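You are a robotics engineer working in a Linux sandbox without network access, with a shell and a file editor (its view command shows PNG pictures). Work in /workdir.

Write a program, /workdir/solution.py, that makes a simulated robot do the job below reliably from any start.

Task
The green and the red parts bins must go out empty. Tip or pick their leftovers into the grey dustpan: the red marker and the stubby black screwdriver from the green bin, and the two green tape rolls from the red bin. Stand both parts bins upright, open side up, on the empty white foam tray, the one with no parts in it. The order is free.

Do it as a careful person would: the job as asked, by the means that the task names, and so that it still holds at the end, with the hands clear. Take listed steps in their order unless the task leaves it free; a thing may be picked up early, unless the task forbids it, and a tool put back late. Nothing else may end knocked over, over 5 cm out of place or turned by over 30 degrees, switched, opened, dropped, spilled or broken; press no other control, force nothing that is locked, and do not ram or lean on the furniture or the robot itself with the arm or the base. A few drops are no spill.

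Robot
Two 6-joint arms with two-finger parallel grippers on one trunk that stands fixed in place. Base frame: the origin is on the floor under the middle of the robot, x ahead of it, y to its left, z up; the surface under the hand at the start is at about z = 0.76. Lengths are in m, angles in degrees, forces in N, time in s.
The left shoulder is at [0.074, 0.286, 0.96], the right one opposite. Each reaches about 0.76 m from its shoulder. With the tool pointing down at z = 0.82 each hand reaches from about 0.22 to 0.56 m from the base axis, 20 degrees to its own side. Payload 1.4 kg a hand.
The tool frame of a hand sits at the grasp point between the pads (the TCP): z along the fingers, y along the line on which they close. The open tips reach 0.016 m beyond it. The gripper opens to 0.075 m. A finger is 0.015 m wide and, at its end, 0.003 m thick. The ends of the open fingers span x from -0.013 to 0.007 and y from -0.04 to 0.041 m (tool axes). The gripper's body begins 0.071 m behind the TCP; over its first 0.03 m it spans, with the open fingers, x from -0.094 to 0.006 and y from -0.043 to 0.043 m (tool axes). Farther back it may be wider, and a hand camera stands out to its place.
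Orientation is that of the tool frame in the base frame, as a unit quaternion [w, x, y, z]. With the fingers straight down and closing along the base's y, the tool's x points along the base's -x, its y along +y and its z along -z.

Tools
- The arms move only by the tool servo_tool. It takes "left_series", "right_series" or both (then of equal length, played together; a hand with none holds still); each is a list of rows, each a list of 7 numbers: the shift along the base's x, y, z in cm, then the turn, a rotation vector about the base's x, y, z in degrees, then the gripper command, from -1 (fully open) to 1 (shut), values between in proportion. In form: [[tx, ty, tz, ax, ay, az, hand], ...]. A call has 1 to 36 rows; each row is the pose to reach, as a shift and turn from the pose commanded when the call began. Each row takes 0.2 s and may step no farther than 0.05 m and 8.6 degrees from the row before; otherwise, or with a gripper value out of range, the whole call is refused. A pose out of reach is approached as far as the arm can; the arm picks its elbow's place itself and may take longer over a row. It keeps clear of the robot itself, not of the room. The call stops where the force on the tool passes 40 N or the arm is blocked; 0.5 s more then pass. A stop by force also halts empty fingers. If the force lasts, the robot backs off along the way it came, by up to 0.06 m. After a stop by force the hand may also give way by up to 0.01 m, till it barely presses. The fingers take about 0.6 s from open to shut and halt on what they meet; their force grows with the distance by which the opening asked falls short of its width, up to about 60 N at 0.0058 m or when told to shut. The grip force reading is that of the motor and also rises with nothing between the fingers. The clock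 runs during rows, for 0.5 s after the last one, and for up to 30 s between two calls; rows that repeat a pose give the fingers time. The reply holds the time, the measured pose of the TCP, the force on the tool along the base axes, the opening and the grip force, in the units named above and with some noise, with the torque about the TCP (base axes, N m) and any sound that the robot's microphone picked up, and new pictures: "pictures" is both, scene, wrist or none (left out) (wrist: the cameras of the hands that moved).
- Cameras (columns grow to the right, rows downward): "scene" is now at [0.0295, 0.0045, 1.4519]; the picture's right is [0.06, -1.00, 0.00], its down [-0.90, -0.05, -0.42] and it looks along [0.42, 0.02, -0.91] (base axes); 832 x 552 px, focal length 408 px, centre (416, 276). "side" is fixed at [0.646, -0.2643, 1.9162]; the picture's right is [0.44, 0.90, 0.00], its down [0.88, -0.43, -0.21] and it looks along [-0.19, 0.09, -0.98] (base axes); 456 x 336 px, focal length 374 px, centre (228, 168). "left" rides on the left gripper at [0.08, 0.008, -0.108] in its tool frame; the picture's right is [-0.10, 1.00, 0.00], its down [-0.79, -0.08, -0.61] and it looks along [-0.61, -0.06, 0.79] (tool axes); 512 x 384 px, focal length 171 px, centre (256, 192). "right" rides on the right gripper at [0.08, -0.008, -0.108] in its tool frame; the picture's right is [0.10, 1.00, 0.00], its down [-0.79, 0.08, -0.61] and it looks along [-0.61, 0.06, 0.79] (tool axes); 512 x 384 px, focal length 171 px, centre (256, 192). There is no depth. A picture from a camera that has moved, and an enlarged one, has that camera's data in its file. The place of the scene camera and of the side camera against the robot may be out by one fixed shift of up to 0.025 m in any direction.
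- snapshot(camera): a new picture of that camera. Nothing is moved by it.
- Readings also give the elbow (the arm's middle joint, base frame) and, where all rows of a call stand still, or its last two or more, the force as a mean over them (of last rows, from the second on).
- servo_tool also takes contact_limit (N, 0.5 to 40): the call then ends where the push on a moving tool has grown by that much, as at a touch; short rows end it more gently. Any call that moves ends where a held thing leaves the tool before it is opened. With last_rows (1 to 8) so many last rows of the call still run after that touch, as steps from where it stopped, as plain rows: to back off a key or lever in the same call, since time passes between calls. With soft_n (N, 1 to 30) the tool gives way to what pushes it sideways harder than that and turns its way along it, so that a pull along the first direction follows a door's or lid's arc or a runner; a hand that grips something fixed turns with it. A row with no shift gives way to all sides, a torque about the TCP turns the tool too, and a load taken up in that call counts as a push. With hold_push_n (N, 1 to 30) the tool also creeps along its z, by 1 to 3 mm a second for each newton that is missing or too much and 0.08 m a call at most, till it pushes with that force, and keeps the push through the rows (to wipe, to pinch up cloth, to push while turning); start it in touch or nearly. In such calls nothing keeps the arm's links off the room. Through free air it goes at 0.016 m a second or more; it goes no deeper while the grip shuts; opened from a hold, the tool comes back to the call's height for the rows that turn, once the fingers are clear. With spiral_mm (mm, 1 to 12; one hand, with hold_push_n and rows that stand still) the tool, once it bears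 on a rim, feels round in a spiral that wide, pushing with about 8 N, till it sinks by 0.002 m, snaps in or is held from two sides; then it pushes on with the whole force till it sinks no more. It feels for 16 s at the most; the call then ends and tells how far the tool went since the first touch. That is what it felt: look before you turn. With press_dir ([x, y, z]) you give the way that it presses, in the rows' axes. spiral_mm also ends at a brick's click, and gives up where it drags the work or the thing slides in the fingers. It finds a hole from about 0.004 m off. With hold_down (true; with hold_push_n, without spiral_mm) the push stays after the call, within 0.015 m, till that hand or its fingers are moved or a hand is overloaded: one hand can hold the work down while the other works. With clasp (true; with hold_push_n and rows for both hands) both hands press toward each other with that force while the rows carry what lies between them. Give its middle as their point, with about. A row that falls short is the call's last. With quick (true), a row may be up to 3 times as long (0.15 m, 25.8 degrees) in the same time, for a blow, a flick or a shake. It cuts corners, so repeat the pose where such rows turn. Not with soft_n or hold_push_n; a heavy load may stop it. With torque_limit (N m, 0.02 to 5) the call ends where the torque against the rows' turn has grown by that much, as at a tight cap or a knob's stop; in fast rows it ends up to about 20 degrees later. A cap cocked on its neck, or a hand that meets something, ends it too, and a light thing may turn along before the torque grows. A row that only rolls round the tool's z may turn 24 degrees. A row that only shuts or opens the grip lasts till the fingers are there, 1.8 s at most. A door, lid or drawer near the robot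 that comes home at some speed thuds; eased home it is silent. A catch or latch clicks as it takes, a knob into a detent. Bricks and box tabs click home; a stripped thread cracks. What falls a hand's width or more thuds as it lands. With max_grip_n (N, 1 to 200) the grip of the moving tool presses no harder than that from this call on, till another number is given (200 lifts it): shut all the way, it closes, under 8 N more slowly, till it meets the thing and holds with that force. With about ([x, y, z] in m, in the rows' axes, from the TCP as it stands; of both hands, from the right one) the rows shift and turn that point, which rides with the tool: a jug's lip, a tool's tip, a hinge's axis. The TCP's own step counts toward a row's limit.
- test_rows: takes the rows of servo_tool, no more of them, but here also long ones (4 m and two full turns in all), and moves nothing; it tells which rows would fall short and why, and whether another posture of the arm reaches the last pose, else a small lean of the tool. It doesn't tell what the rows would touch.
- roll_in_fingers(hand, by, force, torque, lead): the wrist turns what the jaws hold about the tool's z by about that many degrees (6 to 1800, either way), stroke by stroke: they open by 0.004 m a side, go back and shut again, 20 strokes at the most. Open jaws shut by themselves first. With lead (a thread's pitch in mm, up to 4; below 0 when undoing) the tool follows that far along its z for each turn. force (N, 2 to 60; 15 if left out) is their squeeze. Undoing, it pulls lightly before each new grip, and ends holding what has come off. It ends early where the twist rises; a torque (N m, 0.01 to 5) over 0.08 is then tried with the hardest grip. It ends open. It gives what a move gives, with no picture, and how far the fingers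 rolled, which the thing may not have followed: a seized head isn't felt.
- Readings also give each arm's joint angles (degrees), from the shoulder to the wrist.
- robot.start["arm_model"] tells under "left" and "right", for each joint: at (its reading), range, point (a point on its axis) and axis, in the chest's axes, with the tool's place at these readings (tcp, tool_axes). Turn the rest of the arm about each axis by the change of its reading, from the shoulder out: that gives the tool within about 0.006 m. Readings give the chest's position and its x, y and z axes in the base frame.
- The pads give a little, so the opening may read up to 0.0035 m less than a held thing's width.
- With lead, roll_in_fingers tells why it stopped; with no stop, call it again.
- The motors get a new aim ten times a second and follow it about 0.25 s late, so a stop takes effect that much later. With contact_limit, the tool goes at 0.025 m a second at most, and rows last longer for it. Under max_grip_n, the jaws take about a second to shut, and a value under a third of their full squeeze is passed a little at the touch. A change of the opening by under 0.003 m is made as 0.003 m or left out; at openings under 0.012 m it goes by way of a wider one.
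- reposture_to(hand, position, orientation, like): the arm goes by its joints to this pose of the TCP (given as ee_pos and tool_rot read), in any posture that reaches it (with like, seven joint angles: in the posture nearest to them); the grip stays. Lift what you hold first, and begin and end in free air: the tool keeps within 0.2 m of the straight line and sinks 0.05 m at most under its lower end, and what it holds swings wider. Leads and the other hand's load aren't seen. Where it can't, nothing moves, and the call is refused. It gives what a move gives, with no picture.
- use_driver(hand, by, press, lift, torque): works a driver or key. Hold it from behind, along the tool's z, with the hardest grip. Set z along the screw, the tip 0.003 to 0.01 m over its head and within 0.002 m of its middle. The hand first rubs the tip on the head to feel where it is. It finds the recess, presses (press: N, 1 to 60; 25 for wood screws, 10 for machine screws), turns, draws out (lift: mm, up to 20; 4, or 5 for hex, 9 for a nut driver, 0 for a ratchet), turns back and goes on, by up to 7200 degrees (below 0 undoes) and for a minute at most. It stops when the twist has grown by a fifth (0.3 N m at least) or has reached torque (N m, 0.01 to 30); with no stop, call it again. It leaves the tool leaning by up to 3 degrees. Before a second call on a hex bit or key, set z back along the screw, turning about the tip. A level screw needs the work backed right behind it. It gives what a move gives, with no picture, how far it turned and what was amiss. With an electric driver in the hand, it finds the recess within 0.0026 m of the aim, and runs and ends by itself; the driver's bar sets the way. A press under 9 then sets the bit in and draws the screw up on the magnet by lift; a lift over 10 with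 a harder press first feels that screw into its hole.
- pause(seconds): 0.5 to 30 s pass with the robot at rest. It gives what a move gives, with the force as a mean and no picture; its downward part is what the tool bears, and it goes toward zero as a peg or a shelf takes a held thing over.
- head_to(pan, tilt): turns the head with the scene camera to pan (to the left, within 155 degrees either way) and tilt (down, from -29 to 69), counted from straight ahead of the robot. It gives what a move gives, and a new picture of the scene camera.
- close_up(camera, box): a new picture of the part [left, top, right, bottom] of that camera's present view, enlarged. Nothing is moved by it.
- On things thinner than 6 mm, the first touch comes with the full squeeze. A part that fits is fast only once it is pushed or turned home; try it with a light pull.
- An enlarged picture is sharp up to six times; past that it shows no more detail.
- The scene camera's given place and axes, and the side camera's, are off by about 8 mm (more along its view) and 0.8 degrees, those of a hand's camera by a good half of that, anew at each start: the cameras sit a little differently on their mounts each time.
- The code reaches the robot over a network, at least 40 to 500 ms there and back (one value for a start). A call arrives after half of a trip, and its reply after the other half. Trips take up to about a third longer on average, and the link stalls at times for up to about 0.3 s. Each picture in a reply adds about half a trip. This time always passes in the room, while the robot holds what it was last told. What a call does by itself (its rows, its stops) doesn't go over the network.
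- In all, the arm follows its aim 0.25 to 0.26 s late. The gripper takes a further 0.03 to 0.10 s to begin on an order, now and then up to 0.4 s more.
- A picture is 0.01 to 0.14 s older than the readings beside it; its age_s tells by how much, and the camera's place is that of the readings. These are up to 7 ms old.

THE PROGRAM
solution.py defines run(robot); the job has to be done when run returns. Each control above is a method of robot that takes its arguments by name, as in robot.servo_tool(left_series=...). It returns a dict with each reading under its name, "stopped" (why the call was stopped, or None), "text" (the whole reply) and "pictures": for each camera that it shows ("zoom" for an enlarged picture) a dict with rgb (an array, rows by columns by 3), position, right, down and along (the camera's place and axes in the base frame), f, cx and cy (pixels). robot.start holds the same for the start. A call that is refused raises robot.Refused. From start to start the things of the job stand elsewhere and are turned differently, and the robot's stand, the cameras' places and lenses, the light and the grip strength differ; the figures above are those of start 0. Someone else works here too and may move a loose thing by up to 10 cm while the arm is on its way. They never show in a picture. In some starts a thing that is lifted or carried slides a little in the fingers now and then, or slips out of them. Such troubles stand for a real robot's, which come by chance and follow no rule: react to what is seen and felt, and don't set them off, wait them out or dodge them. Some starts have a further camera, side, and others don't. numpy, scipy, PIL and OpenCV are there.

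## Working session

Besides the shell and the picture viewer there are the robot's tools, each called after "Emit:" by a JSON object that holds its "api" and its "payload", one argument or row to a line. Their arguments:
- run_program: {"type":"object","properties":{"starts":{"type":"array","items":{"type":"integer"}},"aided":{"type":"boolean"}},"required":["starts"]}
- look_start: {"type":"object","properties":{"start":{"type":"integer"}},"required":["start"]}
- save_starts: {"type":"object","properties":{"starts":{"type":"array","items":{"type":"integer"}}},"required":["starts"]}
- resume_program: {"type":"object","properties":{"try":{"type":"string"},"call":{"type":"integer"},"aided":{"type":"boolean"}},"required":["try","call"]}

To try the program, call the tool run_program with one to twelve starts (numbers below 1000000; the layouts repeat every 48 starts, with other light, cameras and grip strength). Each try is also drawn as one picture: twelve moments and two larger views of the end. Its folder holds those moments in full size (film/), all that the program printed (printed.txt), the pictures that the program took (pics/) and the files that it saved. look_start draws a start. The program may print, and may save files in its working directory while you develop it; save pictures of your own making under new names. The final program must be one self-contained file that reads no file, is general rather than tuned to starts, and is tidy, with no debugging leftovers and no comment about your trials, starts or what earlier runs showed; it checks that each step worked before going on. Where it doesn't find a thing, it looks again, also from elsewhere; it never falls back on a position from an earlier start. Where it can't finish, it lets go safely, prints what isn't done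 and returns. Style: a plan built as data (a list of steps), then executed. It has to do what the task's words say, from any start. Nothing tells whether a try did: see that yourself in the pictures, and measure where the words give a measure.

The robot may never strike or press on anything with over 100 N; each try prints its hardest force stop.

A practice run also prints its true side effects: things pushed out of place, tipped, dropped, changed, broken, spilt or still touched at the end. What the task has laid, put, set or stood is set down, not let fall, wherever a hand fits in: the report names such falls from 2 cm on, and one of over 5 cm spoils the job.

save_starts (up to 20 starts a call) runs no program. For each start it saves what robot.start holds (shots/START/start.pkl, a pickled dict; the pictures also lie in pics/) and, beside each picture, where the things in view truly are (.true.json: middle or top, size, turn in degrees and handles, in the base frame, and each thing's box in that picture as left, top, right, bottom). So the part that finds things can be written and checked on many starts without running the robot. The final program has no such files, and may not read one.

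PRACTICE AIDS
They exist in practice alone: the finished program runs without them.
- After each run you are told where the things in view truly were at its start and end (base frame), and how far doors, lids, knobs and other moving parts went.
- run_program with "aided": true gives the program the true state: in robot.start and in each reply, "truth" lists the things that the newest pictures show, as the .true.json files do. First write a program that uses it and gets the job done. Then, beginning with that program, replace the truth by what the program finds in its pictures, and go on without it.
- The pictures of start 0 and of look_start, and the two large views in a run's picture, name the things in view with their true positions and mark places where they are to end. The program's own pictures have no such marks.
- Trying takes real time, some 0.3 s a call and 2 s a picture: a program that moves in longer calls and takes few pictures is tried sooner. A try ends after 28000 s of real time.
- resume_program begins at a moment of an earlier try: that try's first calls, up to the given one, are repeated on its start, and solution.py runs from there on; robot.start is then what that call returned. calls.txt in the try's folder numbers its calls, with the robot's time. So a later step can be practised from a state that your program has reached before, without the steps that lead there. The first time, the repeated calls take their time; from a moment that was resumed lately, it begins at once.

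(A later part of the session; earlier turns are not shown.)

```bash
cd /workdir && cat src/d_plan.py
```

```text
# ---------------------------------------------------------------- planning

def edge_points(solids, step=0.007):
    """Points along the edges of eight-cornered solids."""
    points = []
    for solid in solids:
        for a, b in ((a, a | bit) for a in range(8) for bit in (1, 2, 4) if not a & bit):
            points.append(np.linspace(solid[a], solid[b], int(np.linalg.norm(solid[b] - solid[a]) / step) + 2))
    return np.unique(np.round(np.vstack(points) / 0.002), axis=0) * 0.002


def clearance(poses, points, walls, far=0.03):
    """For each pose of a body, the distance from its points to the nearest wall; walls reach down to the bench."""
    room = np.full(len(poses.pos), far)
    size = np.linalg.norm(points, axis=1).max() + far
    for frame, (xs, ys, zs) in walls:
        local = frame.inverse() @ poses
        low, high = np.array([xs[0], ys[0], -9]), np.array([xs[1], ys[1], zs[1]])
        near = np.linalg.norm(local.pos - np.clip(local.pos, low, high), axis=1) < size
        if near.any():
            cloud = local.rot[near].astype(np.float32) @ points.T.astype(np.float32)
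            cloud += (local.pos[near] - (low + high) / 2).astype(np.float32)[..., None]
            cloud = np.maximum(abs(cloud) - ((high - low) / 2).astype(np.float32)[:, None], 0)
            room[near] = np.minimum(room[near], np.sqrt(np.einsum("nip,nip->np", cloud, cloud).min(1)))
    return room


def hand_clearance(hand, poses, openings, walls, astride=False):
    """The same for a hand. Unless it is to be astride a wall, the gap between its fingertips counts as part of it."""
    room = np.zeros(len(openings))
    for opening in np.unique(openings):
        gap = [] if astride else [block([0, 0], [-opening / 2, opening / 2], [0.016, 0.016])]
        points = edge_points(gripper_solids(opening) + camera_solids(hand) + gap)
        room[openings == opening] = clearance(poses[openings == opening], points, walls)
    return room


def risk(room):
    """The cost of passing a thing at this distance."""
    return 4 * np.exp(-room / 0.004) + 50 * (room < 0.003)


def strain(margin):
    """The cost of working this near to the limit of the arm's reach."""
    return 1.5 * (1 - np.clip(margin, 0, 1)) ** 2 + 50 * (margin < 0.1)


def tool_axes(yaw, tilt, lean=0):
    """The tool pointing down, then tilted about its closing line, leaned sideways and turned about the vertical."""
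    angles = np.stack(np.broadcast_arrays(yaw, lean, np.negative(tilt)), -1)
    return Rotation.from_euler("ZXY", angles, degrees=True).as_matrix() @ DOWN


def both_ways(skews):
    return np.concatenate([np.array(skews), np.array(skews) + 180])


class Grips:
    """Ways to take a thing: the tool's poses in its frame, the openings before and after the grip, and the costs.

    Where there is a stroke, the fingers don't grip but rake the thing that far along its y.
    """

    def __init__(self, pose, opening, width, cost, stroke=0):
        self.pose, self.opening, self.width, self.cost, self.stroke = pose, opening, width, cost, stroke

    def __getitem__(self, index):
        return Grips(self.pose[index], self.opening[index], self.width[index], self.cost[index], self.stroke)


# The ways to pinch each leftover: where along it and how far aside, its width there, the height of the fingertips
# and a cost; then the shifts, turns, leans and openings to choose from. The second way takes a roll by its wall.
Pinch = namedtuple("Pinch", "along aside width gap cost shift yaw lean opening")
PINCHES = {
    "tape": [Pinch(0, 0, 0.062, 0.002, 0, [-0.004, 0, 0.004], range(0, 360, 10), 0, 0.075),
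             Pinch(0, [-0.021, 0.021], 0.016, 0.007, 3, 0, range(0, 360, 10), 0, 0.036)],
    "marker": [Pinch(0, 0, 0.018, 0.002, 0, [-0.03, -0.015, 0, 0.015, 0.03], both_ways(range(-20, 21, 10)),
                     [-10, 0, 10], [0.032, 0.046])],
    "screwdriver": [Pinch(-0.023, 0, 0.034, 0.002, 0, [-0.01, 0, 0.01], both_ways(range(-30, 31, 10)),
                          range(-20, 21, 10), [0.05, 0.06])]}


def pinches(hand, item, walls):
    """The ways to pinch a leftover between these walls."""
    along, aside, width, gap, cost, shift, yaw, lean, opening, tilt = np.hstack(
        [combinations(*pinch, range(-10, 46, 5)) for pinch in PINCHES[item.kind]])
    rot, height = tool_axes(yaw, tilt, lean), LEFTOVERS[item.kind]["middle"]
    spin = yaw * (item.kind == "tape")
    pos = (turn(spin[:, None] * UP) @ np.c_[along + shift, aside, 0 * aside + height][..., None])[..., 0]
    pos -= rot @ [-0.003 - 0.2 * (height - 0.009), 0, 0.007 - (height - 0.009)]
    tips = np.min([(rot @ [x, 0, 0.016])[:, 2] for x in (-0.007, 0.007)], axis=0) - abs(rot[:, 2, 1]) * opening / 2
    poses = Pose(pos - rot[:, :, 2] * ((pos[:, 2] + tips - gap) / rot[:, 2, 2])[:, None], rot)
    skew = abs(wrap(yaw - spin, 180))
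    fit = (opening - width / np.cos(np.radians(skew)) - 0.022 * np.tan(np.radians(skew))) / 2
    cost += 0.5 * risk(fit) + (skew / 40) ** 2 + (lean / 30) ** 2 + ((tilt - 15) / 60) ** 2
    grips = Grips(poses, opening, width, cost + 0.2 * (shift / shift.max()) ** 2)[cost < 10]
    grips.cost += risk(hand_clearance(hand, item.pose @ grips.pose, grips.opening, walls))
    return grips


def rakes(hand, item, walls):
    """The ways to set the shut fingers behind a leftover, so as to draw it away from a wall."""
    pinch, steps = PINCHES[item.kind][0], np.arange(0.01, 0.07, 0.01)
    side = max((1, -1), key=lambda side: clearance(item.pose[None], block([pinch.along], side * steps, [0]), walls)[0])
    short, shift, yaw, lean, tilt = combinations(np.arange(-0.004, pinch.width / 2 + 0.009, 0.003), pinch.shift[::2],
                                                 range(0, 360, 15), range(-30, 31, 15), range(0, 31, 10))
    rot, shut = tool_axes(yaw, tilt, lean), np.zeros(len(yaw))
    tips = rot @ block([-0.007, 0.007], [-0.003, 0.003], [0.016]).T
    poses = Pose(np.c_[pinch.along + shift, side * (short - pinch.width / 2 - (side * tips[:, 1]).max(1)),
                       0.003 - tips[:, 2].min(1)], rot)
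    grips = Grips(poses, shut, shut, 8 + short / 0.003 + (lean / 40) ** 2 + (shift / 0.03) ** 2, side * 0.028)
    grips = grips[hand_clearance(hand, item.pose @ grips.pose, shut, walls) > 0.002]
    grips.cost += risk(hand_clearance(hand, item.pose @ grips.pose.moved([0, grips.stroke, 0]), grips.opening, walls))
    return grips


def leftover_grips(hand, item, walls):
    """The ways to pinch a leftover and, if most of them have no room, the ways to rake it free."""
    ways = [pinches(hand, item, walls)]
    if item.kind != "tape" and np.mean(ways[0].cost < 20) < 0.05:
        ways.append(rakes(hand, item, walls))
    return [grips for grips in ways if len(grips.cost)]


def hover(poses, top=BENCH + BIN_HEIGHT):
    """Tool poses raised till the fingertips pass over a height."""
    return poses.at_height(np.maximum(poses.pos[..., 2], top + 0.04))


def reach_cost(arm, poses, top=BENCH + BIN_HEIGHT):
    return strain(np.minimum(arm.margin(poses), arm.margin(hover(poses, top))))


def plan_pick(arm, item, walls, near=None):
    """The best way to get hold of a leftover, and how much of its cost is due to the arm's reach."""
    choices, anywhere = [], np.inf
    for grips in leftover_grips(arm.hand, item, walls):
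        poses, anywhere = item.pose @ grips.pose, min(anywhere, grips.cost.min())
        grips.cost += reach_cost(arm, poses)
        change = 0 if near is None else 1.5 * np.linalg.norm(poses.rot - near.rot, axis=(1, 2))
        choices.append(grips[np.argmin(grips.cost + change)])
    best = min(choices, key=lambda grip: grip.cost)
    return best, best.cost - anywhere


def plan_drop(arm, kind, grip, pan, wish, things, items):
    """The best place for a leftover in the dustpan near the one wished for, as a pose in the pan's frame."""
    x, y, yaw = combinations(np.arange(0.005, 0.081, 0.005), np.arange(-0.09, 0.091, 0.005), np.arange(0, 360, 15))
    spots = Pose.flat(x, y, FLOORS["pan"][2], yaw)
    cost = reach_cost(arm, pan.pose @ spots @ grip.pose, BENCH + 0.05) + np.hypot(x - wish[0], y - wish[1]) / 0.015
    if kind != "tape":
        cost += 2 * np.sin(np.radians(yaw)) ** 2
    keep = np.argsort(cost + 3 * (np.round(x / 0.005) % 3 + np.round(y / 0.005) % 3 > 0))[:2500]
    spots, cost = spots[keep], cost[keep]
    body, openings = edge_points([block(*box) for box in LEFTOVERS[kind]["body"]]), np.full(len(cost), grip.opening)
    for walls, weight in ((walls_of(things), 2), (walls_of(items), 0.6)):
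        cost += weight * risk(clearance(pan.pose @ spots, body, walls))
        cost += weight * risk(hand_clearance(arm.hand, pan.pose @ spots @ grip.pose, openings, walls))
    DEV.say("   drop", kind, round(cost.min(), 1), spots[np.argmin(cost)].pos, spots[np.argmin(cost)].yaw)  # DEV
    return spots[np.argmin(cost)]


def bin_grips():
    """The ways to take a bin by a side wall."""
    side, along, yaw, tilt, opening = combinations([1, -1], np.arange(-0.06, 0.061, 0.02), [0, 180],
                                                   [10, 18, 25, 30, 35], [0.018, 0.03])
    depth = np.where(tilt > 30, 0.022, 0.03)
    poses = Pose(np.c_[along, side * (BIN_WIDTH - 0.002), BIN_HEIGHT - depth], tool_axes(yaw, tilt))
    cost = 0.5 * risk((opening - BIN_WALL) / 2) + (along / 0.07) ** 2 + ((tilt - 20) / 40) ** 2
    return Grips(poses, opening, np.full(len(cost), BIN_WALL), cost)


BIN_GRIPS, RELEASE, HEADROOM = bin_grips(), 0.016, 0.045
FOOTPRINT = np.vstack([edge_points([block([-BIN_LENGTH, BIN_LENGTH], [-BIN_WIDTH, BIN_WIDTH], [0, 0])]),
                       patch((-0.09, 0.09), (-0.045, 0.045), 0.03)])


def carry_way(start, goal, others):
    """A bin's poses from above its start to above its goal: along the bench, or just over what is in the way."""
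    way = start.toward(goal, np.linspace(0, 1, int(start.gap(goal)[0] / 0.02) + 4)).at_height(BENCH)
    heights = np.full(len(way.pos), BENCH + 0.003)
    for other in others:
        room = clearance(way, FOOTPRINT, [(other.pose, other.box)], 0.06)
        if np.any(room <= min(0.012, 0.7 * room[0], 0.7 * room[-1] or 1)):
            near = room <= min(0.04, 0.7 * room[-1])
            heights = np.maximum(heights, near * (other.top + HEADROOM))
    heights = np.maximum.accumulate(heights[::-1])[::-1]
    for k in range(1, len(heights)):
        heights[k] = max(heights[k], heights[k - 1] - 0.02)
    return way.at_height(heights)


def plan_carry(arms, start, goal, others):
    """The best way to move a bin: cost, arm, grip."""
    way, walls = carry_way(start, goal, others), walls_of(others)
    highest = np.flatnonzero(way.pos[:, 2] == way.pos[0, 2])[-1]
    stations = [start, start.moved(UP * 0.07), way[0], way[highest], way[-1], goal.moved(UP * 0.07), goal]
    best = (np.inf, None, None)
    for arm in arms:
        cost = BIN_GRIPS.cost + strain(np.min([arm.margin(station @ BIN_GRIPS.pose) for station in stations], axis=0))
        keep = np.argsort(cost)[:60]
        keep = keep[cost[keep] < 10]
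        if len(keep):
            grips = BIN_GRIPS[keep]
            cost = cost[keep] + risk(hand_clearance(arm.hand, start @ grips.pose, grips.opening, walls, True))
            cost += risk(hand_clearance(arm.hand, goal @ grips.pose, np.full(len(keep), RELEASE), walls, True))
            plan = (cost.min() + 8 * (way.pos[0, 2] - BENCH), arm, grips[np.argmin(cost)])
            best = min(best, plan, key=first)
    return best


def cheapest(goals, costs, more, tries=40):
    """The goal with the least cost, of which a part is known for all and the rest is worked out one by one."""
    best = (np.inf, None)
    for k in np.argsort(costs)[:tries]:
        if costs[k] < min(best[0], 50):
            best = min(best, (costs[k] + more(goals[k]), goals[k]), key=first)
    return best


def tray_slots(start, tray, others, side):
    """Places for a bin on the tray, the first one at the far side, and their costs."""
    x, y, yaw = combinations([-0.028, -0.014, 0], np.arange(-0.102, 0.103, 0.004), [0, 180])
    slots = tray.pose @ Pose.flat(x, y, FLOORS["tray"][2], yaw)
    bins = [other for other in others if other.kind == "bin"]
    cost = risk(clearance(slots, FOOTPRINT, [(other.pose, other.box) for other in bins]))
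    cost += 2 * risk(clearance(slots, FOOTPRINT * 0.97, tray.walls())) + (wrap(slots.yaw - start.yaw) / 100) ** 2
    if not any(tray.holds(other.pose.pos) for other in bins):
        cost += 60 * np.maximum(side * (slots.pos[:, 1] - tray.pose.pos[1]) + 0.094, 0)
    return slots, cost


def plan_stand(arms, start, tray, others, side, tries=40):
    """The best place on the tray for a bin: cost, pose."""
    slots, costs = tray_slots(start, tray, others, side)
    return cheapest(slots, costs, lambda slot: plan_carry(arms, start, slot, others)[0], tries)


def plan_shift(arms, picker, parts_bin, items, tray, others, edge):
    """The best place on the bench for a bin, where it can be emptied and taken on from: cost, pose."""
    start = parts_bin.pose
    x, y, yaw = combinations(np.arange(0.095, 0.16, 0.015), np.arange(-0.1, 0.25, 0.01), np.arange(-60, 61, 7.5))
    spots = Pose.flat(edge + x, y, BENCH, start.yaw + yaw)
    room = clearance(spots, FOOTPRINT, [(other.pose, other.box) for other in others])
    cost = 2 * risk(room - 0.004) + (yaw / 50) ** 2 + 2 * np.linalg.norm(spots.pos - start.pos, axis=1)
    cost += 20 * np.maximum(0.11 - x, 0)
    keep = cost < cost.min() + 10
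    spots, cost = spots[keep], cost[keep]
    for item in items:
        costs = np.min([grips.cost[k] + reach_cost(picker, spots @ item.local @ grips.pose[k])
                        for grips in leftover_grips(picker.hand, item, parts_bin.walls())
                        for k in np.argsort(grips.cost)[:150]], axis=0)
        cost += costs - costs.min()
    return cheapest(spots, cost, lambda spot: plan_carry(arms, start, spot, others)[0] +
                    plan_stand(arms, spot, tray, others, SIDE[picker.hand], 2)[0])


def plan_view(arm, points, weights, walls):
    """The pose from which the hand camera best shows some points: the weight shown, the pose, which are shown."""
    steps = np.arange(-0.12, 0.121, 0.04)
    dx, dy, yaw, tilt, lean = combinations(steps, steps, np.arange(-90, 91, 30), [0, 15, 30], [-20, 0, 20])
    top = max(frame.pos[2] + box[2][1] for frame, box in walls)
    poses = Pose(np.average(points, axis=0, weights=weights) + np.c_[dx, dy, 0 * dx], tool_axes(yaw, tilt, lean))
    poses = poses.at_height(top + 0.055)
    poses = poses[arm.margin(poses) > 0.4]
    if len(poses.pos) == 0:
        return 0, None, None
    eyes = poses @ arm.mount
    x, y, z = np.moveaxis(eyes.inverse().put(points), -1, 0)
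    shown = (abs(x) < 1.1 * z) & (y > -0.95 * z) & (y < -0.15 * z) & in_sight(eyes.pos, points, walls)
    way = points - eyes.pos[:, None]
    worth = (shown * -way[..., 2] / np.linalg.norm(way, axis=2)) @ weights
    best = np.argmax(worth)
    return worth[best], poses[best], shown[best]
```

```bash
cd /workdir && cat src/e_job.py
```

```text
# ---------------------------------------------------------------- the job

class Job:
    """What is known of the bench, and the skills that work on it."""

    HEAD = [(0, 58), (12, 62), (-12, 52)]

    def __init__(self, robot):
        self.robot, self.arms = robot, [Arm(robot, hand) for hand in SIDE]
        self.things = {name: Thing(name, kind, colour) for name, kind, colour in THINGS}
        self.pan, self.tray, self.bench = self.things["dustpan"], self.things["tray"], Thing("bench", "bench", "bench")
        self.bins = [thing for thing in self.things.values() if thing.kind == "bin"]
        self.items, self.refuge = [], None
        self.head, self.overview, self.scene_fix, self.gains = None, None, None, None

    def others(self, thing=None):
        return [other for other in self.things.values() if other is not thing and other.pose is not None]

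    def walls(self, but=None):
        return walls_of([thing for thing in self.others() + self.items if thing is not but])

    @property
    def picker(self):
        """The arm on the side of the dustpan."""
        return min(self.arms, key=lambda arm: np.linalg.norm(arm_base(arm.hand) - self.pan.pose.pos))

    def level_under(self, thing, point):
        on_tray = thing.kind == "bin" and self.tray.pose is not None and self.tray.holds(point)
        return BENCH + FLOORS["tray"][2] * on_tray

    # ---- seeing

    def scene_view(self, reply):
        picture = reply["pictures"].get("zoom") or reply["pictures"]["scene"]
        if self.gains is None:
            self.gains = white_balance(picture["rgb"])
        view = View(picture, self.gains)
        view.pose = view.pose @ (self.scene_fix or Pose())
        view.hidden = view.cover([solid for arm in self.arms for solid in arm.solids()], int(0.02 * view.f))
        return view

    def close_up(self, things):
        """An enlarged picture of some things from the scene camera."""
        pixels = self.overview.pixels(np.vstack([solid for thing in things for solid in thing.solids()]))
        low, high = np.maximum(pixels.min(0) - 25, 0), np.minimum(pixels.max(0) + 25, self.overview.shape[::-1])
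        return self.scene_view(self.robot.close_up(camera="scene", box=[*map(int, low), *map(int, high)]))

    def track(self, view, things):
        """Follow things in a scene picture, and search for those that have gone. Tells which are missing."""
        missing = []
        for thing in things:
            others = self.others(thing)
            score, pose = (0, None) if thing.pose is None else refit(view, thing, thing.pose, others)
            if score < 0.6:
                found = search(view, thing, others, lambda point: self.level_under(thing, point))
                score, pose = max((score, pose), refit(view, thing, found, others), key=first)
                DEV.say("   search", thing.name, round(score, 2))  # DEV
            if score > 0.4:
                thing.pose = pose.at_height(self.level_under(thing, pose.pos))
            else:
                missing.append(thing.name)
        return missing

    def locate(self, things):
        """Find things with the scene camera, turning the head if they don't show."""
        for head in self.HEAD:
            turned, self.head = head != self.head, head
            reply = self.robot.head_to(pan=head[0], tilt=head[1]) if turned else self.robot.snapshot(camera="scene")
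            self.overview = self.scene_view(reply)
            missing = self.track(self.overview, things)
            if not missing:
                return
        raise Trouble("cannot find the " + " or the ".join(missing))

    def survey(self):
        """Find all the things, and the leftovers that the scene camera sees. The first survey corrects that camera."""
        self.locate(self.things.values())
        view, given, plays = self.overview, self.overview.pose, [level_play(0.05, 10)] * len(THINGS)
        if self.scene_fix is None:
            align(view, self.others(), [0.015] * 3 + [0.8] * 3, plays, [8, 5, 3, 3, 3])
            self.scene_fix, self.bench.pose = given.inverse() @ view.pose, Pose([bench_edge(view), 0, BENCH])
            self.track(view, self.bins)
        align(view, self.others(), np.zeros(6), plays, [8, 5, 3, 3, 3])
        DEV.seen("survey", self, view)  # DEV
        homes = [self.pan] + [thing for thing in self.bins if not self.tray.holds(thing.pose.pos)]
        self.note(self.close_up(homes), homes)

    def note(self, view, homes):
        """Bring the leftovers known up to date with a picture of these things."""
        things = self.others()
        found = [item for home in homes for kind in LEFTOVERS for item in spot(view, kind, home, things)
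                 if home is not self.bench or not any(thing.holds(item.pose.pos) for thing in things)]
        unseen = [old for old in self.items
                  if old.home not in homes or old.score < SEEN or old.part_shown(view, things) < 0.7]
        self.items = []
        for item in sorted(found + unseen, key=lambda item: -item.score * (1 if item in found else 0.5)):
            alike = [other for other in self.items if other.kind == item.kind]
            if len(alike) < LEFTOVERS[item.kind]["count"] and all(item.distance(other) > 0.045 for other in alike):
                self.items.append(item)
        DEV.noted(self, view, homes, found)  # DEV

    def look(self, arm, close=False):
        """Work out from a picture of the hand camera where the hand truly is among the things.

        From close by the walls glare, so there a poor fit is left unused instead of being taken for a change.
        """
        view, tool, things = arm.view(), arm.pose, self.others()
        for again in (False, True):
            priors = [thing.pose for thing in things]
            align(view, things, arm.doubt, [level_play(0.002, 0.5)] * len(things), [30, 24, 18, 12, 8, 5], tool.pos)
            align(view, things, arm.doubt / 3, [level_play(0.003, 1)] * len(things), [8, 5, 3, 3, 3], tool.pos)
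            DEV.seen("look", self, view, arm, tool, view.pose @ arm.mount.inverse())  # DEV
            lost = [thing for thing in things if thing.seen > 40 and thing.match < (0.6 if close else 0.35)]
            if not lost:
                arm.locate(view.pose @ arm.mount.inverse())
                return view
            view.pose = tool @ arm.mount
            for thing, pose in zip(things, priors):
                thing.pose = pose
            if close:
                return view
            if again or not arm.loaded:
                raise Trouble(f"the {lost[0].name} is not where it was")
            self.locate(lost)

    def watch(self, arm, parts_bin, taken, lifted):
        """See how a bin hangs in the fingers and where it truly is. Tells the tool's pose in its frame."""
        held = arm.hold_on(parts_bin, taken) if lifted else taken
        parts_bin.pose, things = arm.pose @ held.inverse(), self.others()
        play = [0.015, 0.015, 0.006, 4, 4, 4] if lifted else level_play(0.015, 4)
        plays = [play if thing is parts_bin else level_play(0.004, 1) for thing in things]
        view = self.close_up([parts_bin, self.tray])
        align(view, things, np.zeros(6), plays, [36, 28, 20, 14, 8, 5, 3, 3])
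        DEV.seen("watch", self, view, arm, arm.pose, parts_bin.pose @ held)  # DEV
        if not arm.loaded or (parts_bin.seen > 40 and parts_bin.match < 0.35):
            raise Trouble(f"the {parts_bin.name} is not in the hand as it was")
        arm.locate(parts_bin.pose @ held)
        lost = [thing for thing in self.others(parts_bin) if thing.seen > 60 and thing.match < 0.35]
        if lost:
            self.locate(lost)
        return held

    def peer_into(self, home, is_found):
        """Look with a hand camera at the parts of a floor that the scene camera cannot see."""
        xs, ys, _ = FLOORS[home.kind]
        points = home.pose.put(patch(np.add(xs, [0.025, -0.025]), np.add(ys, [0.025, -0.025]), 0.02) + UP * 0.02)
        if home is self.bench:
            points = points[[not any(thing.holds(point, -0.02) for thing in self.others()) for point in points]]
        hidden = ~in_sight(self.overview.pose.pos[None], points, self.walls())[0]
        weights = np.where(hidden, 1.0, 0.001 if home is self.bench else 0.2)
        for _ in range(2):
            views = [(*plan_view(arm, points, weights, self.walls()), arm) for arm in self.arms]
            worth, pose, shown, arm = max(views, key=lambda view: view[0] * (1.3 if view[3] is self.picker else 1))
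            if worth < 1 or is_found():
                return
            self.go(arm, pose, arm.WIDEST)
            self.note(self.look(arm), [home])
            weights = weights * ~shown + 1e-3

    def find(self, step):
        """A leftover that is not yet in the dustpan; none if enough of its kind turn out to lie there."""
        def loose():
            return [item for item in self.items if item.kind == step.kind and not item.in_pan]

        def is_found():
            return loose() or self.is_cleared(step)

        source, laid = self.things[step.bin], [item for item in self.items if item.kind == step.kind and not item.score]
        homes = [self.pan, source] if laid else [source, self.pan]
        for home in homes + [self.bench] + [thing for thing in self.bins if thing is not source]:
            if not is_found() and home is self.bench:
                self.withdraw()
                self.note(self.close_up([home]), [home])
            if not is_found():
                self.peer_into(home, is_found)
        if not is_found():
            if not laid:
                raise Trouble(f"cannot find the {step.kind}")
            print(f"The {step.kind} shows nowhere else, so it counts as lying where it was laid in the dustpan.")
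            laid[0].score = SEEN / 2
        return max(loose(), key=lambda item: item.score + (item.home is source), default=None)

    # ---- moving

    def go(self, arm, pose, opening):
        for other in self.arms:
            if other is not arm:
                other.park()
        arm.travel(pose, opening)

    def withdraw(self):
        """Put down what a hand still holds, and take the hands up and out of the way."""
        for arm in self.arms:
            if arm.loaded:
                above, rest = self.refuge
                try:
                    arm.glide(arm.drawn_in(arm.pose.at_height(max(arm.pose.pos[2], above.pos[2]))), above, step=0.012)
                except Trouble:
                    rest = arm.pose.at_height(rest.pos[2])
                arm.lower(rest)
            if arm.opening == 0 and arm.width > 0.0012:
                arm.grip(arm.width + 0.014)
            near = [thing for thing in self.others() if np.linalg.norm(thing.pose.pos - arm.pose.pos) < 0.3]
            top = max([thing.top for thing in near], default=BENCH + BIN_HEIGHT)
            way = arm.pose.toward(hover(arm.pose, top), np.linspace(0, 1, 12))
            way = way[arm.margin(way) > 0.05]
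            if len(way.pos) and way.pos[-1, 2] > arm.pose.pos[2] + 0.01:
                arm.glide(way[-1], step=0.015)
            arm.park()

    def hover_over(self, arm, item):
        """Bring the open hand over a leftover. Tells the leftover as seen from there, and how to take it."""
        grip, _ = plan_pick(arm, item, self.walls(item))
        self.go(arm, arm.drawn_in(hover(item.pose @ grip.pose)), grip.opening)
        for _ in range(4):
            self.note(self.look(arm), [item.home])
            alike = [new for new in self.items if new.kind == item.kind and new.home is item.home and not new.in_pan]
            if not alike:
                raise Trouble(f"the {item.kind} is not where it was")
            item = min(alike, key=item.distance)
            grip, _ = plan_pick(arm, item, self.walls(item), arm.pose)
            DEV.say("   pick", item.kind, round(grip.cost, 1), grip.opening, grip.stroke)  # DEV
            if grip.cost > 20:
                raise Trouble(f"the hand has no room to take the {item.kind}")
            distance, angle = arm.pose.gap(hover(item.pose @ grip.pose))
            arm.opening = grip.opening
            arm.settle(hover(item.pose @ grip.pose))
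            if distance < 0.012 and angle < 6:
                break
        return item, grip

    def reach_for(self, arm, item):
        """Bring the fingers down to just above a leftover. Tells where it lies and how to take it."""
        item, grip = self.hover_over(arm, item)
        self.items.remove(item)
        above = UP * (2 * LEFTOVERS[item.kind]["middle"] + 0.011)
        if arm.lower((item.pose @ grip.pose).moved(above)) > 0.01:
            raise Trouble("the hand met something on its way down")
        view, across = self.look(arm, close=True), arm.pose.rot[:, 1] * [1, 1, 0]
        seen = [new.pose.pos - item.pose.pos for new in spot(view, item.kind, item.home, self.others())]
        offsets = [offset @ across for offset in seen if np.linalg.norm(offset) < 0.04 and abs(offset @ across) < 0.01]
        DEV.say("   close", np.round(offsets, 4), round(item.part_shown(view, self.others()), 2))  # DEV
        if seen and not offsets and item.part_shown(view, self.others()) > 0.6:
            raise Trouble(f"the {item.kind} is not where it was")
        place = item.pose.moved(across * offsets[0]) if offsets and not grip.stroke else item.pose
        arm.settle((place @ grip.pose).moved(above), 0.005)
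        return place, grip

    @staticmethod
    def rake(arm, place, grip):
        """Draw a leftover away from a wall with the shut fingers."""
        arm.lower(place @ grip.pose, tries=1)
        end = (place @ grip.pose).moved(grip.stroke * place.rot[:, 1])
        arm.follow(arm.line([end.at_height(max(end.pos[2], arm.pose.pos[2] - 0.005))], 0.004), contact_limit=20)

    def pick(self, arm, kind, place, grip):
        """Take a leftover and lift it clear. Tells how the hand holds it."""
        if arm.lower(place @ grip.pose) > 0.007:
            raise Trouble(f"the fingers came down on the {kind}")
        self.refuge = (hover(arm.pose), arm.pose)
        arm.grip(0, 25)
        DEV.say("   width", arm.width)  # DEV
        if abs(arm.width - grip.width) > 0.006:
            arm.grip(grip.opening)
            raise Trouble(f"the fingers missed the {kind}")
        held = place.inverse() @ arm.pose
        held = held.moved(held.rot[:, 1] * ((grip.pose.pos - held.pos) @ held.rot[:, 1]))
        arm.glide(arm.drawn_in(hover(arm.pose)), step=0.012)
        return Grips(held, min(grip.width + 0.014, arm.WIDEST), grip.width, 0)

    def lay(self, arm, kind, grip, wish):
        """Lay the leftover in the hand into the dustpan."""
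        place = plan_drop(arm, kind, grip, self.pan, wish, self.others(), self.items)
        arm.glide(arm.drawn_in(hover(self.pan.pose @ place @ grip.pose)))
        for move, height in ((arm.glide, 0.07), (arm.settle, 0.055)):
            planned = self.pan.pose
            self.look(arm)
            if self.pan.pose.gap(planned)[0] > 0.015:
                place = plan_drop(arm, kind, grip, self.pan, wish, self.others(), self.items)
            rest = self.pan.pose @ place @ grip.pose
            self.refuge = (rest.moved(UP * 0.07), rest)
            move(rest.moved(UP * height))
        if arm.lower(rest, press=0.003) > 0.03:
            raise Trouble("something is in the way in the dustpan")
        if not arm.loaded:
            raise Trouble(f"the {kind} has left the hand")
        arm.grip(grip.opening)
        self.items.append(Leftover(kind, self.pan, place, 0))

    def take(self, arm, parts_bin, grip):
        """Take a bin by a side wall. Tells the tool's pose in its frame."""
        self.go(arm, parts_bin.pose @ grip.pose.at_height(BIN_HEIGHT + 0.045), grip.opening)
        for attempt in range(3):
            self.look(arm)
            above = parts_bin.pose @ grip.pose.at_height(BIN_HEIGHT + 0.028)
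            distance = arm.pose.gap(above)[0]
            arm.settle(above)
            if attempt and distance < 0.006:
                break
        if arm.lower(parts_bin.pose @ grip.pose) > 0.008:
            raise Trouble(f"the fingers came down on the {parts_bin.name}")
        view = self.scene_view(self.robot.snapshot(camera="scene"))
        score, pose = refit(view, parts_bin, parts_bin.pose, self.others(parts_bin))
        DEV.say("   recheck", round(score, 2), round(pose.gap(parts_bin.pose)[0], 3))  # DEV
        if score > 0.5 and pose.gap(parts_bin.pose)[0] > 0.02:
            raise Trouble(f"the {parts_bin.name} is not where it was")
        self.refuge = (arm.pose, arm.pose)
        arm.grip(0)
        DEV.say("   width", arm.width)  # DEV
        if not arm.loaded or arm.width > grip.width + 0.004:
            arm.grip(grip.opening)
            raise Trouble(f"the fingers missed the {parts_bin.name}")
        taken = parts_bin.pose.inverse() @ arm.pose
        taken.pos[1] = grip.pose.pos[1]
        return taken

    def lift(self, arm, parts_bin, taken, above):
        """Lift a bin straight up and check that the fingers still have a good hold. Tells how they hold it."""
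        start = parts_bin.pose
        self.refuge = (arm.drawn_in(above @ taken), arm.pose)
        arm.glide(self.refuge[0], step=0.012)
        held = self.watch(arm, parts_bin, taken, True)
        self.refuge = (arm.drawn_in(above @ held), start @ held)
        if held.pos[2] > taken.pos[2] + 0.018:
            raise Trouble(f"the {parts_bin.name} has slid in the fingers")
        return held

    def carry(self, parts_bin, base, place):
        """Slide or lift a bin to a place on the bench or the tray."""
        others = self.others(parts_bin)
        cost, arm, grip = plan_carry(self.arms, parts_bin.pose, base.pose @ place, others)
        if cost > 20:
            raise Trouble(f"no hand can move the {parts_bin.name}")
        DEV.say("   carry", parts_bin.name, round(cost, 1), arm.hand, grip.pose.pos, grip.opening, place.pos, round(place.yaw), "tilt", round(180 - grip.pose.tilt))  # DEV
        taken = self.take(arm, parts_bin, grip)
        way = carry_way(parts_bin.pose, base.pose @ place, others)
        lifted = way.pos[0, 2] > BENCH + 0.01
        held = self.lift(arm, parts_bin, taken, way[0]) if lifted else taken
        short = np.flatnonzero(np.linalg.norm((way.pos - way.pos[-1])[:, :2], axis=1) > 0.025)
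        if len(short):
            arm.glide(*[arm.drawn_in(way[k] @ held) for k in short], step=0.03)
            held = self.watch(arm, parts_bin, taken, lifted)
        for _ in range(3):
            above = (base.pose @ place).at_height(way.pos[-1, 2])
            arm.settle(above @ held, 0.008)
            held = self.watch(arm, parts_bin, taken, lifted)
            distance, angle = parts_bin.pose.gap(above)
            if distance < 0.007 and angle < 2.5:
                break
        goal = base.pose @ place
        self.refuge = (above @ held, goal @ held)
        if above.pos[2] > goal.pos[2] + 0.02:
            arm.settle(goal.moved(UP * 0.016) @ held, 0.005)
        if arm.lower(goal @ held, press=0.006) > 0.016:
            raise Trouble(f"something is under the {parts_bin.name}")
        arm.grip(RELEASE)
        parts_bin.pose = goal

    def make_room(self, parts_bin):
        """Move a bin to where it can be emptied and taken on from. Tells whether there was a better place."""
        items, others = [item for item in self.items if item.home is parts_bin], self.others(parts_bin)
        _, goal = plan_shift(self.arms, self.picker, parts_bin, items, self.tray, others, self.bench.pose.pos[0])
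        if goal is None or np.all(np.less(goal.gap(parts_bin.pose), [0.015, 7])):
            return False
        self.carry(parts_bin, self.bench, self.bench.pose.inverse() @ goal)
        return True

    # ---- the steps

    def is_cleared(self, step):
        """Whether so many leftovers of a kind have been seen in the dustpan."""
        return sum(item.kind == step.kind and item.in_pan and item.score > 0 for item in self.items) >= step.count

    def clear(self, step):
        """Bring one leftover into the dustpan; or first its bin within easy reach, or itself away from a wall."""
        arm, item = self.picker, self.find(step)
        if item is None:
            return
        _, stretch = plan_pick(arm, item, self.walls(item))
        if stretch > 0.7 and item.home.kind == "bin" and self.make_room(item.home):
            return
        place, grip = self.reach_for(arm, item)
        if grip.stroke:
            self.rake(arm, place, grip)
        else:
            self.lay(arm, step.kind, self.pick(arm, step.kind, place, grip), step.wish)

    def is_stood(self, step):
        """Whether a bin stands on the tray and leaves room there for the other."""
        parts_bin = self.things[step.bin]
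        stood = [thing for thing in self.bins
                 if all(self.tray.holds(point, -0.003) for point in thing.pose.put(FOOTPRINT * 0.97))]
        if stood != [parts_bin]:
            return parts_bin in stood
        return tray_slots(parts_bin.pose, self.tray, stood, 0)[1].min() < 10

    def stand(self, step):
        """Stand a bin on the tray, or first move it to where a hand can take it there."""
        parts_bin = self.things[step.bin]
        if any(item.home is parts_bin for item in self.items):
            raise Trouble(f"the {step.bin} is not empty")
        cost, slot = plan_stand(self.arms, parts_bin.pose, self.tray, self.others(parts_bin), SIDE[self.picker.hand])
        if cost > 4 and self.make_room(parts_bin):
            return
        if cost > 20:
            raise Trouble(f"no hand can take the {step.bin} to the tray")
        self.carry(parts_bin, self.tray, self.tray.pose.inverse() @ slot)


# ---------------------------------------------------------------- the plan

THINGS = [("tray", "tray", "white"), ("red bin", "bin", "red"), ("green bin", "bin", "green"),
          ("dustpan", "pan", "grey")]

# Each step has its check, its skill and its bin. For a leftover it also has the kind, how many of that kind are in
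# the dustpan afterwards, and the place wished for in the dustpan's frame.
Step = namedtuple("Step", "purpose is_done act bin kind count wish", defaults=(None, 0, None))
PLAN = [
    Step("a tape roll into the dustpan", Job.is_cleared, Job.clear, "red bin", "tape", 1, (0.015, 0.07)),
    Step("the other tape roll into the dustpan", Job.is_cleared, Job.clear, "red bin", "tape", 2, (0.075, 0.03)),
    Step("the red bin onto the tray", Job.is_stood, Job.stand, "red bin"),
    Step("the marker into the dustpan", Job.is_cleared, Job.clear, "green bin", "marker", 1, (0.045, -0.03)),
    Step("the screwdriver into the dustpan", Job.is_cleared, Job.clear, "green bin", "screwdriver", 1, (0.05, -0.075)),
    Step("the green bin onto the tray", Job.is_stood, Job.stand, "green bin"),
]
MOST_TRIES, MOST_ROUNDS = 7, 45


def run(robot):
    """Look at the bench, do the first step of the plan that isn't done, and so on till all are seen to be done."""
    job, tried, left = Job(robot), [], PLAN
    for rounds in range(MOST_ROUNDS + 1):
        try:
            job.withdraw()
            job.survey()
            left = [step for step in PLAN if not step.is_done(job, step)]
            step = next((step for step in left if tried.count(step) < MOST_TRIES), None)
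            if step is None or rounds == MOST_ROUNDS:
                break
            tried.append(step)
            print("Next:", step.purpose)
            step.act(job, step)
        except (Trouble, robot.Refused) as trouble:
            print("Trouble:", trouble)
    print("Not done: " + "; ".join(step.purpose for step in left) if left else "All done.")
```

```bash
cd /workdir && cat src/z_dev.py; cat tmp/ed.py; cat tmp/tr.sh; cat tmp/cl.py; cat tmp/chaos.py; cat tmp/scenes.txt; cat tmp/mk.py; cat tmp/ev.py; ls runs | tail -20
```

```text
import pickle, time, traceback, builtins
np.set_printoptions(precision=4, suppress=True, linewidth=200)


def print(*a):
    DEV.say(*a)
    if not str(a[0]).startswith('Next'):
        builtins.print(f'[{len(DEV.log)}]', *[str(x)[:110] for x in a])


class DEV:
    log, views, lines = [], [], []

    @staticmethod
    def say(*a):
        DEV.lines.append(' '.join(map(str, a)))

    @staticmethod
    def keep(tag, job, view, arm=None, tool=None):
        x = DEV.log[-1]['reply']['pictures']; hand = 'zoom' if 'zoom' in x else 'scene' if 'scene' in x else list(x)[0]
        if tag == 'look' and hand != arm.hand: return
        gains = job.gains if hand in ('zoom', 'scene') else [a for a in job.arms if a.hand == hand][0].gains
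        DEV.views.append(dict(call=len(DEV.log), tag=tag, hand=hand, pose=(view.pose.pos, view.pose.rot),
                              prior=None if tool is None else (tool.pos, tool.rot), mount=(arm.mount.pos, arm.mount.rot) if arm else None,
                              gains=gains, hidden=np.packbits(view.hidden > .5), edge=job.bench.pose.pos[0],
                              things={t.name: (t.pose.pos.copy(), t.pose.rot.copy()) for t in job.others()}))

    @staticmethod
    def seen(tag, job, view, arm=None, tool=None, seen=None):
        things = job.others()
        s = ' '.join(f'{t.name[:3]} {t.match:.2f}/{t.seen}' for t in things if t.seen)
        if arm:
            s += f' d {np.round((seen.pos - tool.pos) * 1000, 1)} {np.round(turn_vector(seen.rot @ tool.rot.T), 1)}'
        else:
            s += ' | ' + ' '.join(f'{t.name[:3]} {t.pose.pos[0]:.3f},{t.pose.pos[1]:.3f},{t.pose.yaw:.0f}' for t in things) + f' edge {job.bench.pose.pos[0]:.3f}'
        DEV.say(f'  [{len(DEV.log)}] {tag}', s)
        DEV.keep(tag, job, view, arm, tool)

    @staticmethod
    def hold(arm, view, shape, taken):
        t = view.pose @ arm.mount.inverse()
        DEV.say(f'  [{len(DEV.log)}] hold {shape.match:.2f}/{shape.seen} d {np.round((t.pos - taken.pos) * 1000, 1)} {np.round(turn_vector(t.rot @ taken.rot.T), 1)} w {arm.width}')
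        DEV.views.append(dict(call=len(DEV.log), tag='hold', hand=arm.hand, pose=(view.pose.pos, view.pose.rot), prior=(taken.pos, taken.rot),
                              mount=(arm.mount.pos, arm.mount.rot), gains=arm.gains, hidden=np.packbits(view.hidden > .5), edge=0,
                              things={shape.name: (shape.pose.pos, shape.pose.rot)}))

    @staticmethod
    def noted(job, view, homes, found):
        DEV.say(f'  [{len(DEV.log)}]   ' + ' '.join(f'{"" if i in job.items else "X"}{"" if i in found else "old:"}{i.home.name[:3]}/{i.kind[:2]} {i.local.pos[0]:.3f},{i.local.pos[1]:.3f},{i.local.yaw:.0f} s{i.score:.2f} |'
                                                    for i in found + [i for i in job.items if i not in found and i.home in homes]))
        DEV.keep('note', job, view)
        DEV.views[-1]['homes'] = [h.name for h in homes]


class Spy:
    def __init__(self, robot):
        self._robot, self.start, self.Refused = robot, robot.start, robot.Refused

    def __getattr__(self, name):
        def call(**kw):
            reply = getattr(self._robot, name)(**kw)
            DEV.log.append(dict(name=name, kw=kw, reply=reply))
            extra = [l for l in reply['text'].split('\n') if any(w in l for w in ('reach', 'sound', 'short', 'heard'))]
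            if extra or (reply['stopped'] and 'contact_limit' not in kw):
                DEV.say(f'  [{len(DEV.log)}] !!', extra, reply['stopped'])
            return reply
        return call


_run = run


def run(robot):
    t0 = time.process_time()
    try:
        _run(Spy(robot))
    except Exception:
        builtins.print(traceback.format_exc()); DEV.say(traceback.format_exc())
    pickle.dump(dict(start=robot.start, log=DEV.log, views=DEV.views), open('log.pkl', 'wb'))
    open('dev.txt', 'w').write('\n'.join(DEV.lines) + '\n')
    print('END pics', len({v['call'] for v in DEV.views}), f'cpu {time.process_time() - t0:.0f}')
K='/workdir/src/c_kin.py'; J='/workdir/src/e_job.py'; B='/workdir/src/b_view.py'; A='/workdir/src/a_geom.py'; P='/workdir/src/d_plan.py'; Z='/workdir/src/z_dev.py'
def sub(f,a,b):
    s=open(f).read(); assert s.count(a)==1,(f,a,s.count(a)); open(f,'w').write(s.replace(a,b))
def between(f,a,b,new):
    s=open(f).read(); assert s.count(a)==1,(f,a,s.count(a)); i=s.index(a); j=s.index(b,i+1); open(f,'w').write(s[:i]+new+s[j:])
#!/bin/bash
# tr.sh RUN [before] [after] [max]
grep -m${4:-9} -B${2:-8} -A${3:-0} 'Trouble' /workdir/runs/$1/dev.txt | cut -c1-210
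from ev import *
import re
ims=[]
for a in sys.argv[1:]:
    run,what=a.split(':'); D=load(run); L=open(glob.glob(f'/workdir/runs/{run}')[0]+'/dev.txt').read().split('\n')
    if what.isdigit(): call=int(what)
    else:
        k=[i for i,l in enumerate(L) if l.startswith('   pick '+what)][-1]; k=[i for i in range(k,len(L)) if L[i].startswith('   close')][0]; call=int(re.search(r'\[(\d+)\]',L[k-1]).group(1))
    v=[v for v in D['views'] if v['call']==call][0]; V,T,x=view_of(D,v); im=draw(V,list(T.values()))
    if v['hand'] in('zoom','scene'): im=cv2.resize(im,(512,340)); im=np.vstack([im,np.zeros((44,512,3),'uint8')])
    cv2.putText(im,f'{run} {call}',(5,376),0,.6,(255,255,255),2); ims.append(im)
save(grid(ims,3))


# ---- practice-only fault injection
def chaos(events):
    import types
    todo = list(events)
    def due(*key):
        for e in todo:
            if e[:len(key)] == key:
                todo.remove(e); print('CHAOS', e); return e
    _clear, _lay, _take, _lift, _watch = Job.clear, Job.lay, Job.take, Job.lift, Job.watch

    def clear(self, step):
        item = self.find(step)
        if item is not None and item.home.kind == 'bin' and plan_pick(self.picker, item, self.walls(item))[1] <= 0.7:
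            e = due('push', step.kind)
            if e:
                g = globals(); old = g['leftover_grips']; oldmax = builtins.max
                def lg(hand, item, walls):
                    g['max'] = lambda *a, **k: e[2] if a[0] == (1, -1) else oldmax(*a, **k)
                    r = rakes(hand, item, walls); del g['max']; r.stroke = e[2] * e[3]; r.cost = r.cost - r.cost.min()
                    return [r]
                g['leftover_grips'] = lg
                try:
                    place, grip = self.reach_for(self.picker, item); self.rake(self.picker, place, grip)
                finally:
                    g['leftover_grips'] = old
                return
        return _clear(self, step)

    def let_go(arm):
        arm.opening = min(arm.width + .02, .075); arm.order([np.zeros(6)] * 3); arm.grip(0)
        raise Trouble('(chaos) the held thing left the tool')

    def lay(self, arm, kind, grip, wish):
        e = due('drop', kind)
        if e:
            place = plan_drop(arm, kind, grip, self.pan, wish, self.others(), self.items)
            arm.glide(arm.pose.toward(arm.drawn_in(hover(self.pan.pose @ place @ grip.pose)), e[2])); let_go(arm)
        e = due('pan', kind)
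        if e: self.pan.pose = self.pan.pose.moved([*e[2], 0], [0, 0, e[3]])
        return _lay(self, arm, kind, grip, wish)

    def take(self, arm, parts_bin, grip):
        e = due('bin', parts_bin.name)
        if e: parts_bin.pose = parts_bin.pose.moved([*e[2], 0], [0, 0, e[3]])
        e = due('late', parts_bin.name)
        if e:
            def lower(goal, **k):
                del arm.lower
                parts_bin.pose = parts_bin.pose.moved(e[2] * parts_bin.pose.rot[:, 0])
                arm.settle(parts_bin.pose @ grip.pose.at_height(BIN_HEIGHT + 0.028))
                return arm.lower(parts_bin.pose @ grip.pose)
            arm.lower = lower
        return _take(self, arm, parts_bin, grip)

    def lift(self, arm, parts_bin, taken, above):
        e = due('fall', parts_bin.name)
        if e: arm.glide(arm.pose.moved(UP * e[2]), step=.012); let_go(arm)
        held = _lift(self, arm, parts_bin, taken, above)
        e = due('tray', parts_bin.name)
        if e: self.tray.pose = self.tray.pose.moved([*e[2], 0], [0, 0, e[3]])
        return held

    def watch(self, arm, parts_bin, taken, lifted):
        if lifted and self.tray.holds(arm.pose.pos, -.05) and due('falltray', parts_bin.name): let_go(arm)
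        return _watch(self, arm, parts_bin, taken, lifted)
    Job.clear, Job.lay, Job.take, Job.lift, Job.watch = clear, lay, take, lift, watch
    PLAN[:] = [s._replace(act=clear) if s.act is _clear else s for s in PLAN]


_run2 = run


def run(robot):
    at = np.r_[robot.start['left_ee_pos'][:2], robot.start['right_ee_pos'][:2]]
    chaos(min(SCENES, key=lambda s: np.linalg.norm(at - s[0]))[1])
    _run2(robot)
{0:[('push','marker',1,.066),('push','tape',1,.05)],
 3:[('push','screwdriver',1,.05),('push','marker',-1,.066)],
 6:[('drop','tape',.5),('drop','marker',.5)],
 8:[('drop','screwdriver',.55),('drop','tape',.35)],
 13:[('late','red bin',.06),('bin','green bin',(.03,.04),10)],
 15:[('pan','tape',(.04,-.05),0),('tray','red bin',(.03,-.06),0),('pan','marker',(-.05,.06),12)],
 16:[('fall','red bin',.04),('falltray','green bin')],
 18:[('push','screwdriver',-1,.05),('late','green bin',-.06),('drop','marker',.7)]}
import pickle,sys,subprocess
S=eval(open('/workdir/tmp/scenes.txt').read()); out=[]
for s,ev in S.items():
    d=pickle.load(open(f'/workdir/shots/{s%48}/start.pkl','rb')); out.append((list(d['left_ee_pos'][:2])+list(d['right_ee_pos'][:2]),ev))
subprocess.run('/workdir/build.sh')
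open('/workdir/solution.py','a').write(open('/workdir/tmp/chaos.py').read()+'\nSCENES = '+repr(out)+'\n')
from dev import *
NAMES={'insulating tape':'tape','marker pen':'marker','stubby screwdriver':'screwdriver'}
KEY={'red bin':'red','green bin':'green','dustpan':'pan','tray':'tray'}
KIND={'red bin':('bin','red'),'green bin':('bin','green'),'dustpan':('pan','grey'),'tray':('tray','white')}
def load(run): return pickle.load(open(sorted(glob.glob(f'/workdir/runs/{run}*'))[0]+'/log.pkl','rb'))
def view_of(D,v):
    x=D['log'][v['call']-1]['reply']; V=View(x['pictures'][v['hand']],v['gains']); V.pose=Pose(*v['pose'])
    V.hidden=np.unpackbits(v['hidden']).reshape(V.shape).astype(np.float32)
    T={n:Thing(n,*KIND[n],Pose(*p)) for n,p in v['things'].items()}
    return V,T,x
def show(D,calls,n=3,s=1):
    ims=[]
    for v in D['views']:
        if v['call'] in calls:
            V,T,x=view_of(D,v); im=draw(V,list(T.values()),s)
            if v['hand']=='scene': im=cv2.resize(im[130*s:400*s,200*s:760*s],(512*s,247*s)); im=np.vstack([im,np.zeros((137*s,512*s,3),'uint8')])
            if v['hand']=='zoom': im=cv2.resize(im,(512*s,384*s))
            cv2.putText(im,str(v['call']),(5,im.shape[0]-8),0,.7,(255,255,255),2); ims.append(im)
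    save(grid(ims,n))
def errs(D):
    T0={}
    for v in D['views']:
        x=D['log'][v['call']-1]['reply']; TT=truth_things(x.get('truth',[])); T0.update(TT)
        ref='tray' if v['hand'] in('right','zoom') else 'dustpan'
        if KEY[ref] not in T0: continue
        s=''
        tl={t['name']:t.get('tilt') for t in x.get('truth',[])}
        for n,p in v['things'].items():
            if n==ref or KEY[n] not in TT: continue
            P_=Pose(*p); c=P_.put([0,0,.0625]) if 'bin' in n else P_.pos; tc=TT[KEY[n]].pose.pos+([0,0,.0625] if 'bin' in n else 0)
            e=Pose(*v['things'][ref]).local(c)-T0[KEY[ref]].pose.local(tc)
            s+=f' {n[:3]} {np.round(e*1000)} {wrap(P_.yaw-TT[KEY[n]].pose.yaw):.0f}° t{P_.tilt:.0f}/{tl.get({"red bin":"red reject bin","green bin":"green parts bin"}.get(n))}'
        print(v['call'],v['hand'],s)
if __name__=='__main__':
    D=load(sys.argv[1])
    if len(sys.argv)>2: show(D,list(map(int,sys.argv[2:])))
    else: errs(D)
013_start63
014_start27
015_start23
016_start23
017_start17
017_start18
017_start20
017_start23
017_start25
017_start27
017_start28
017_start4
018_start0
018_start13
018_start15
018_start16
018_start18
018_start3
018_start6
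018_start8
```

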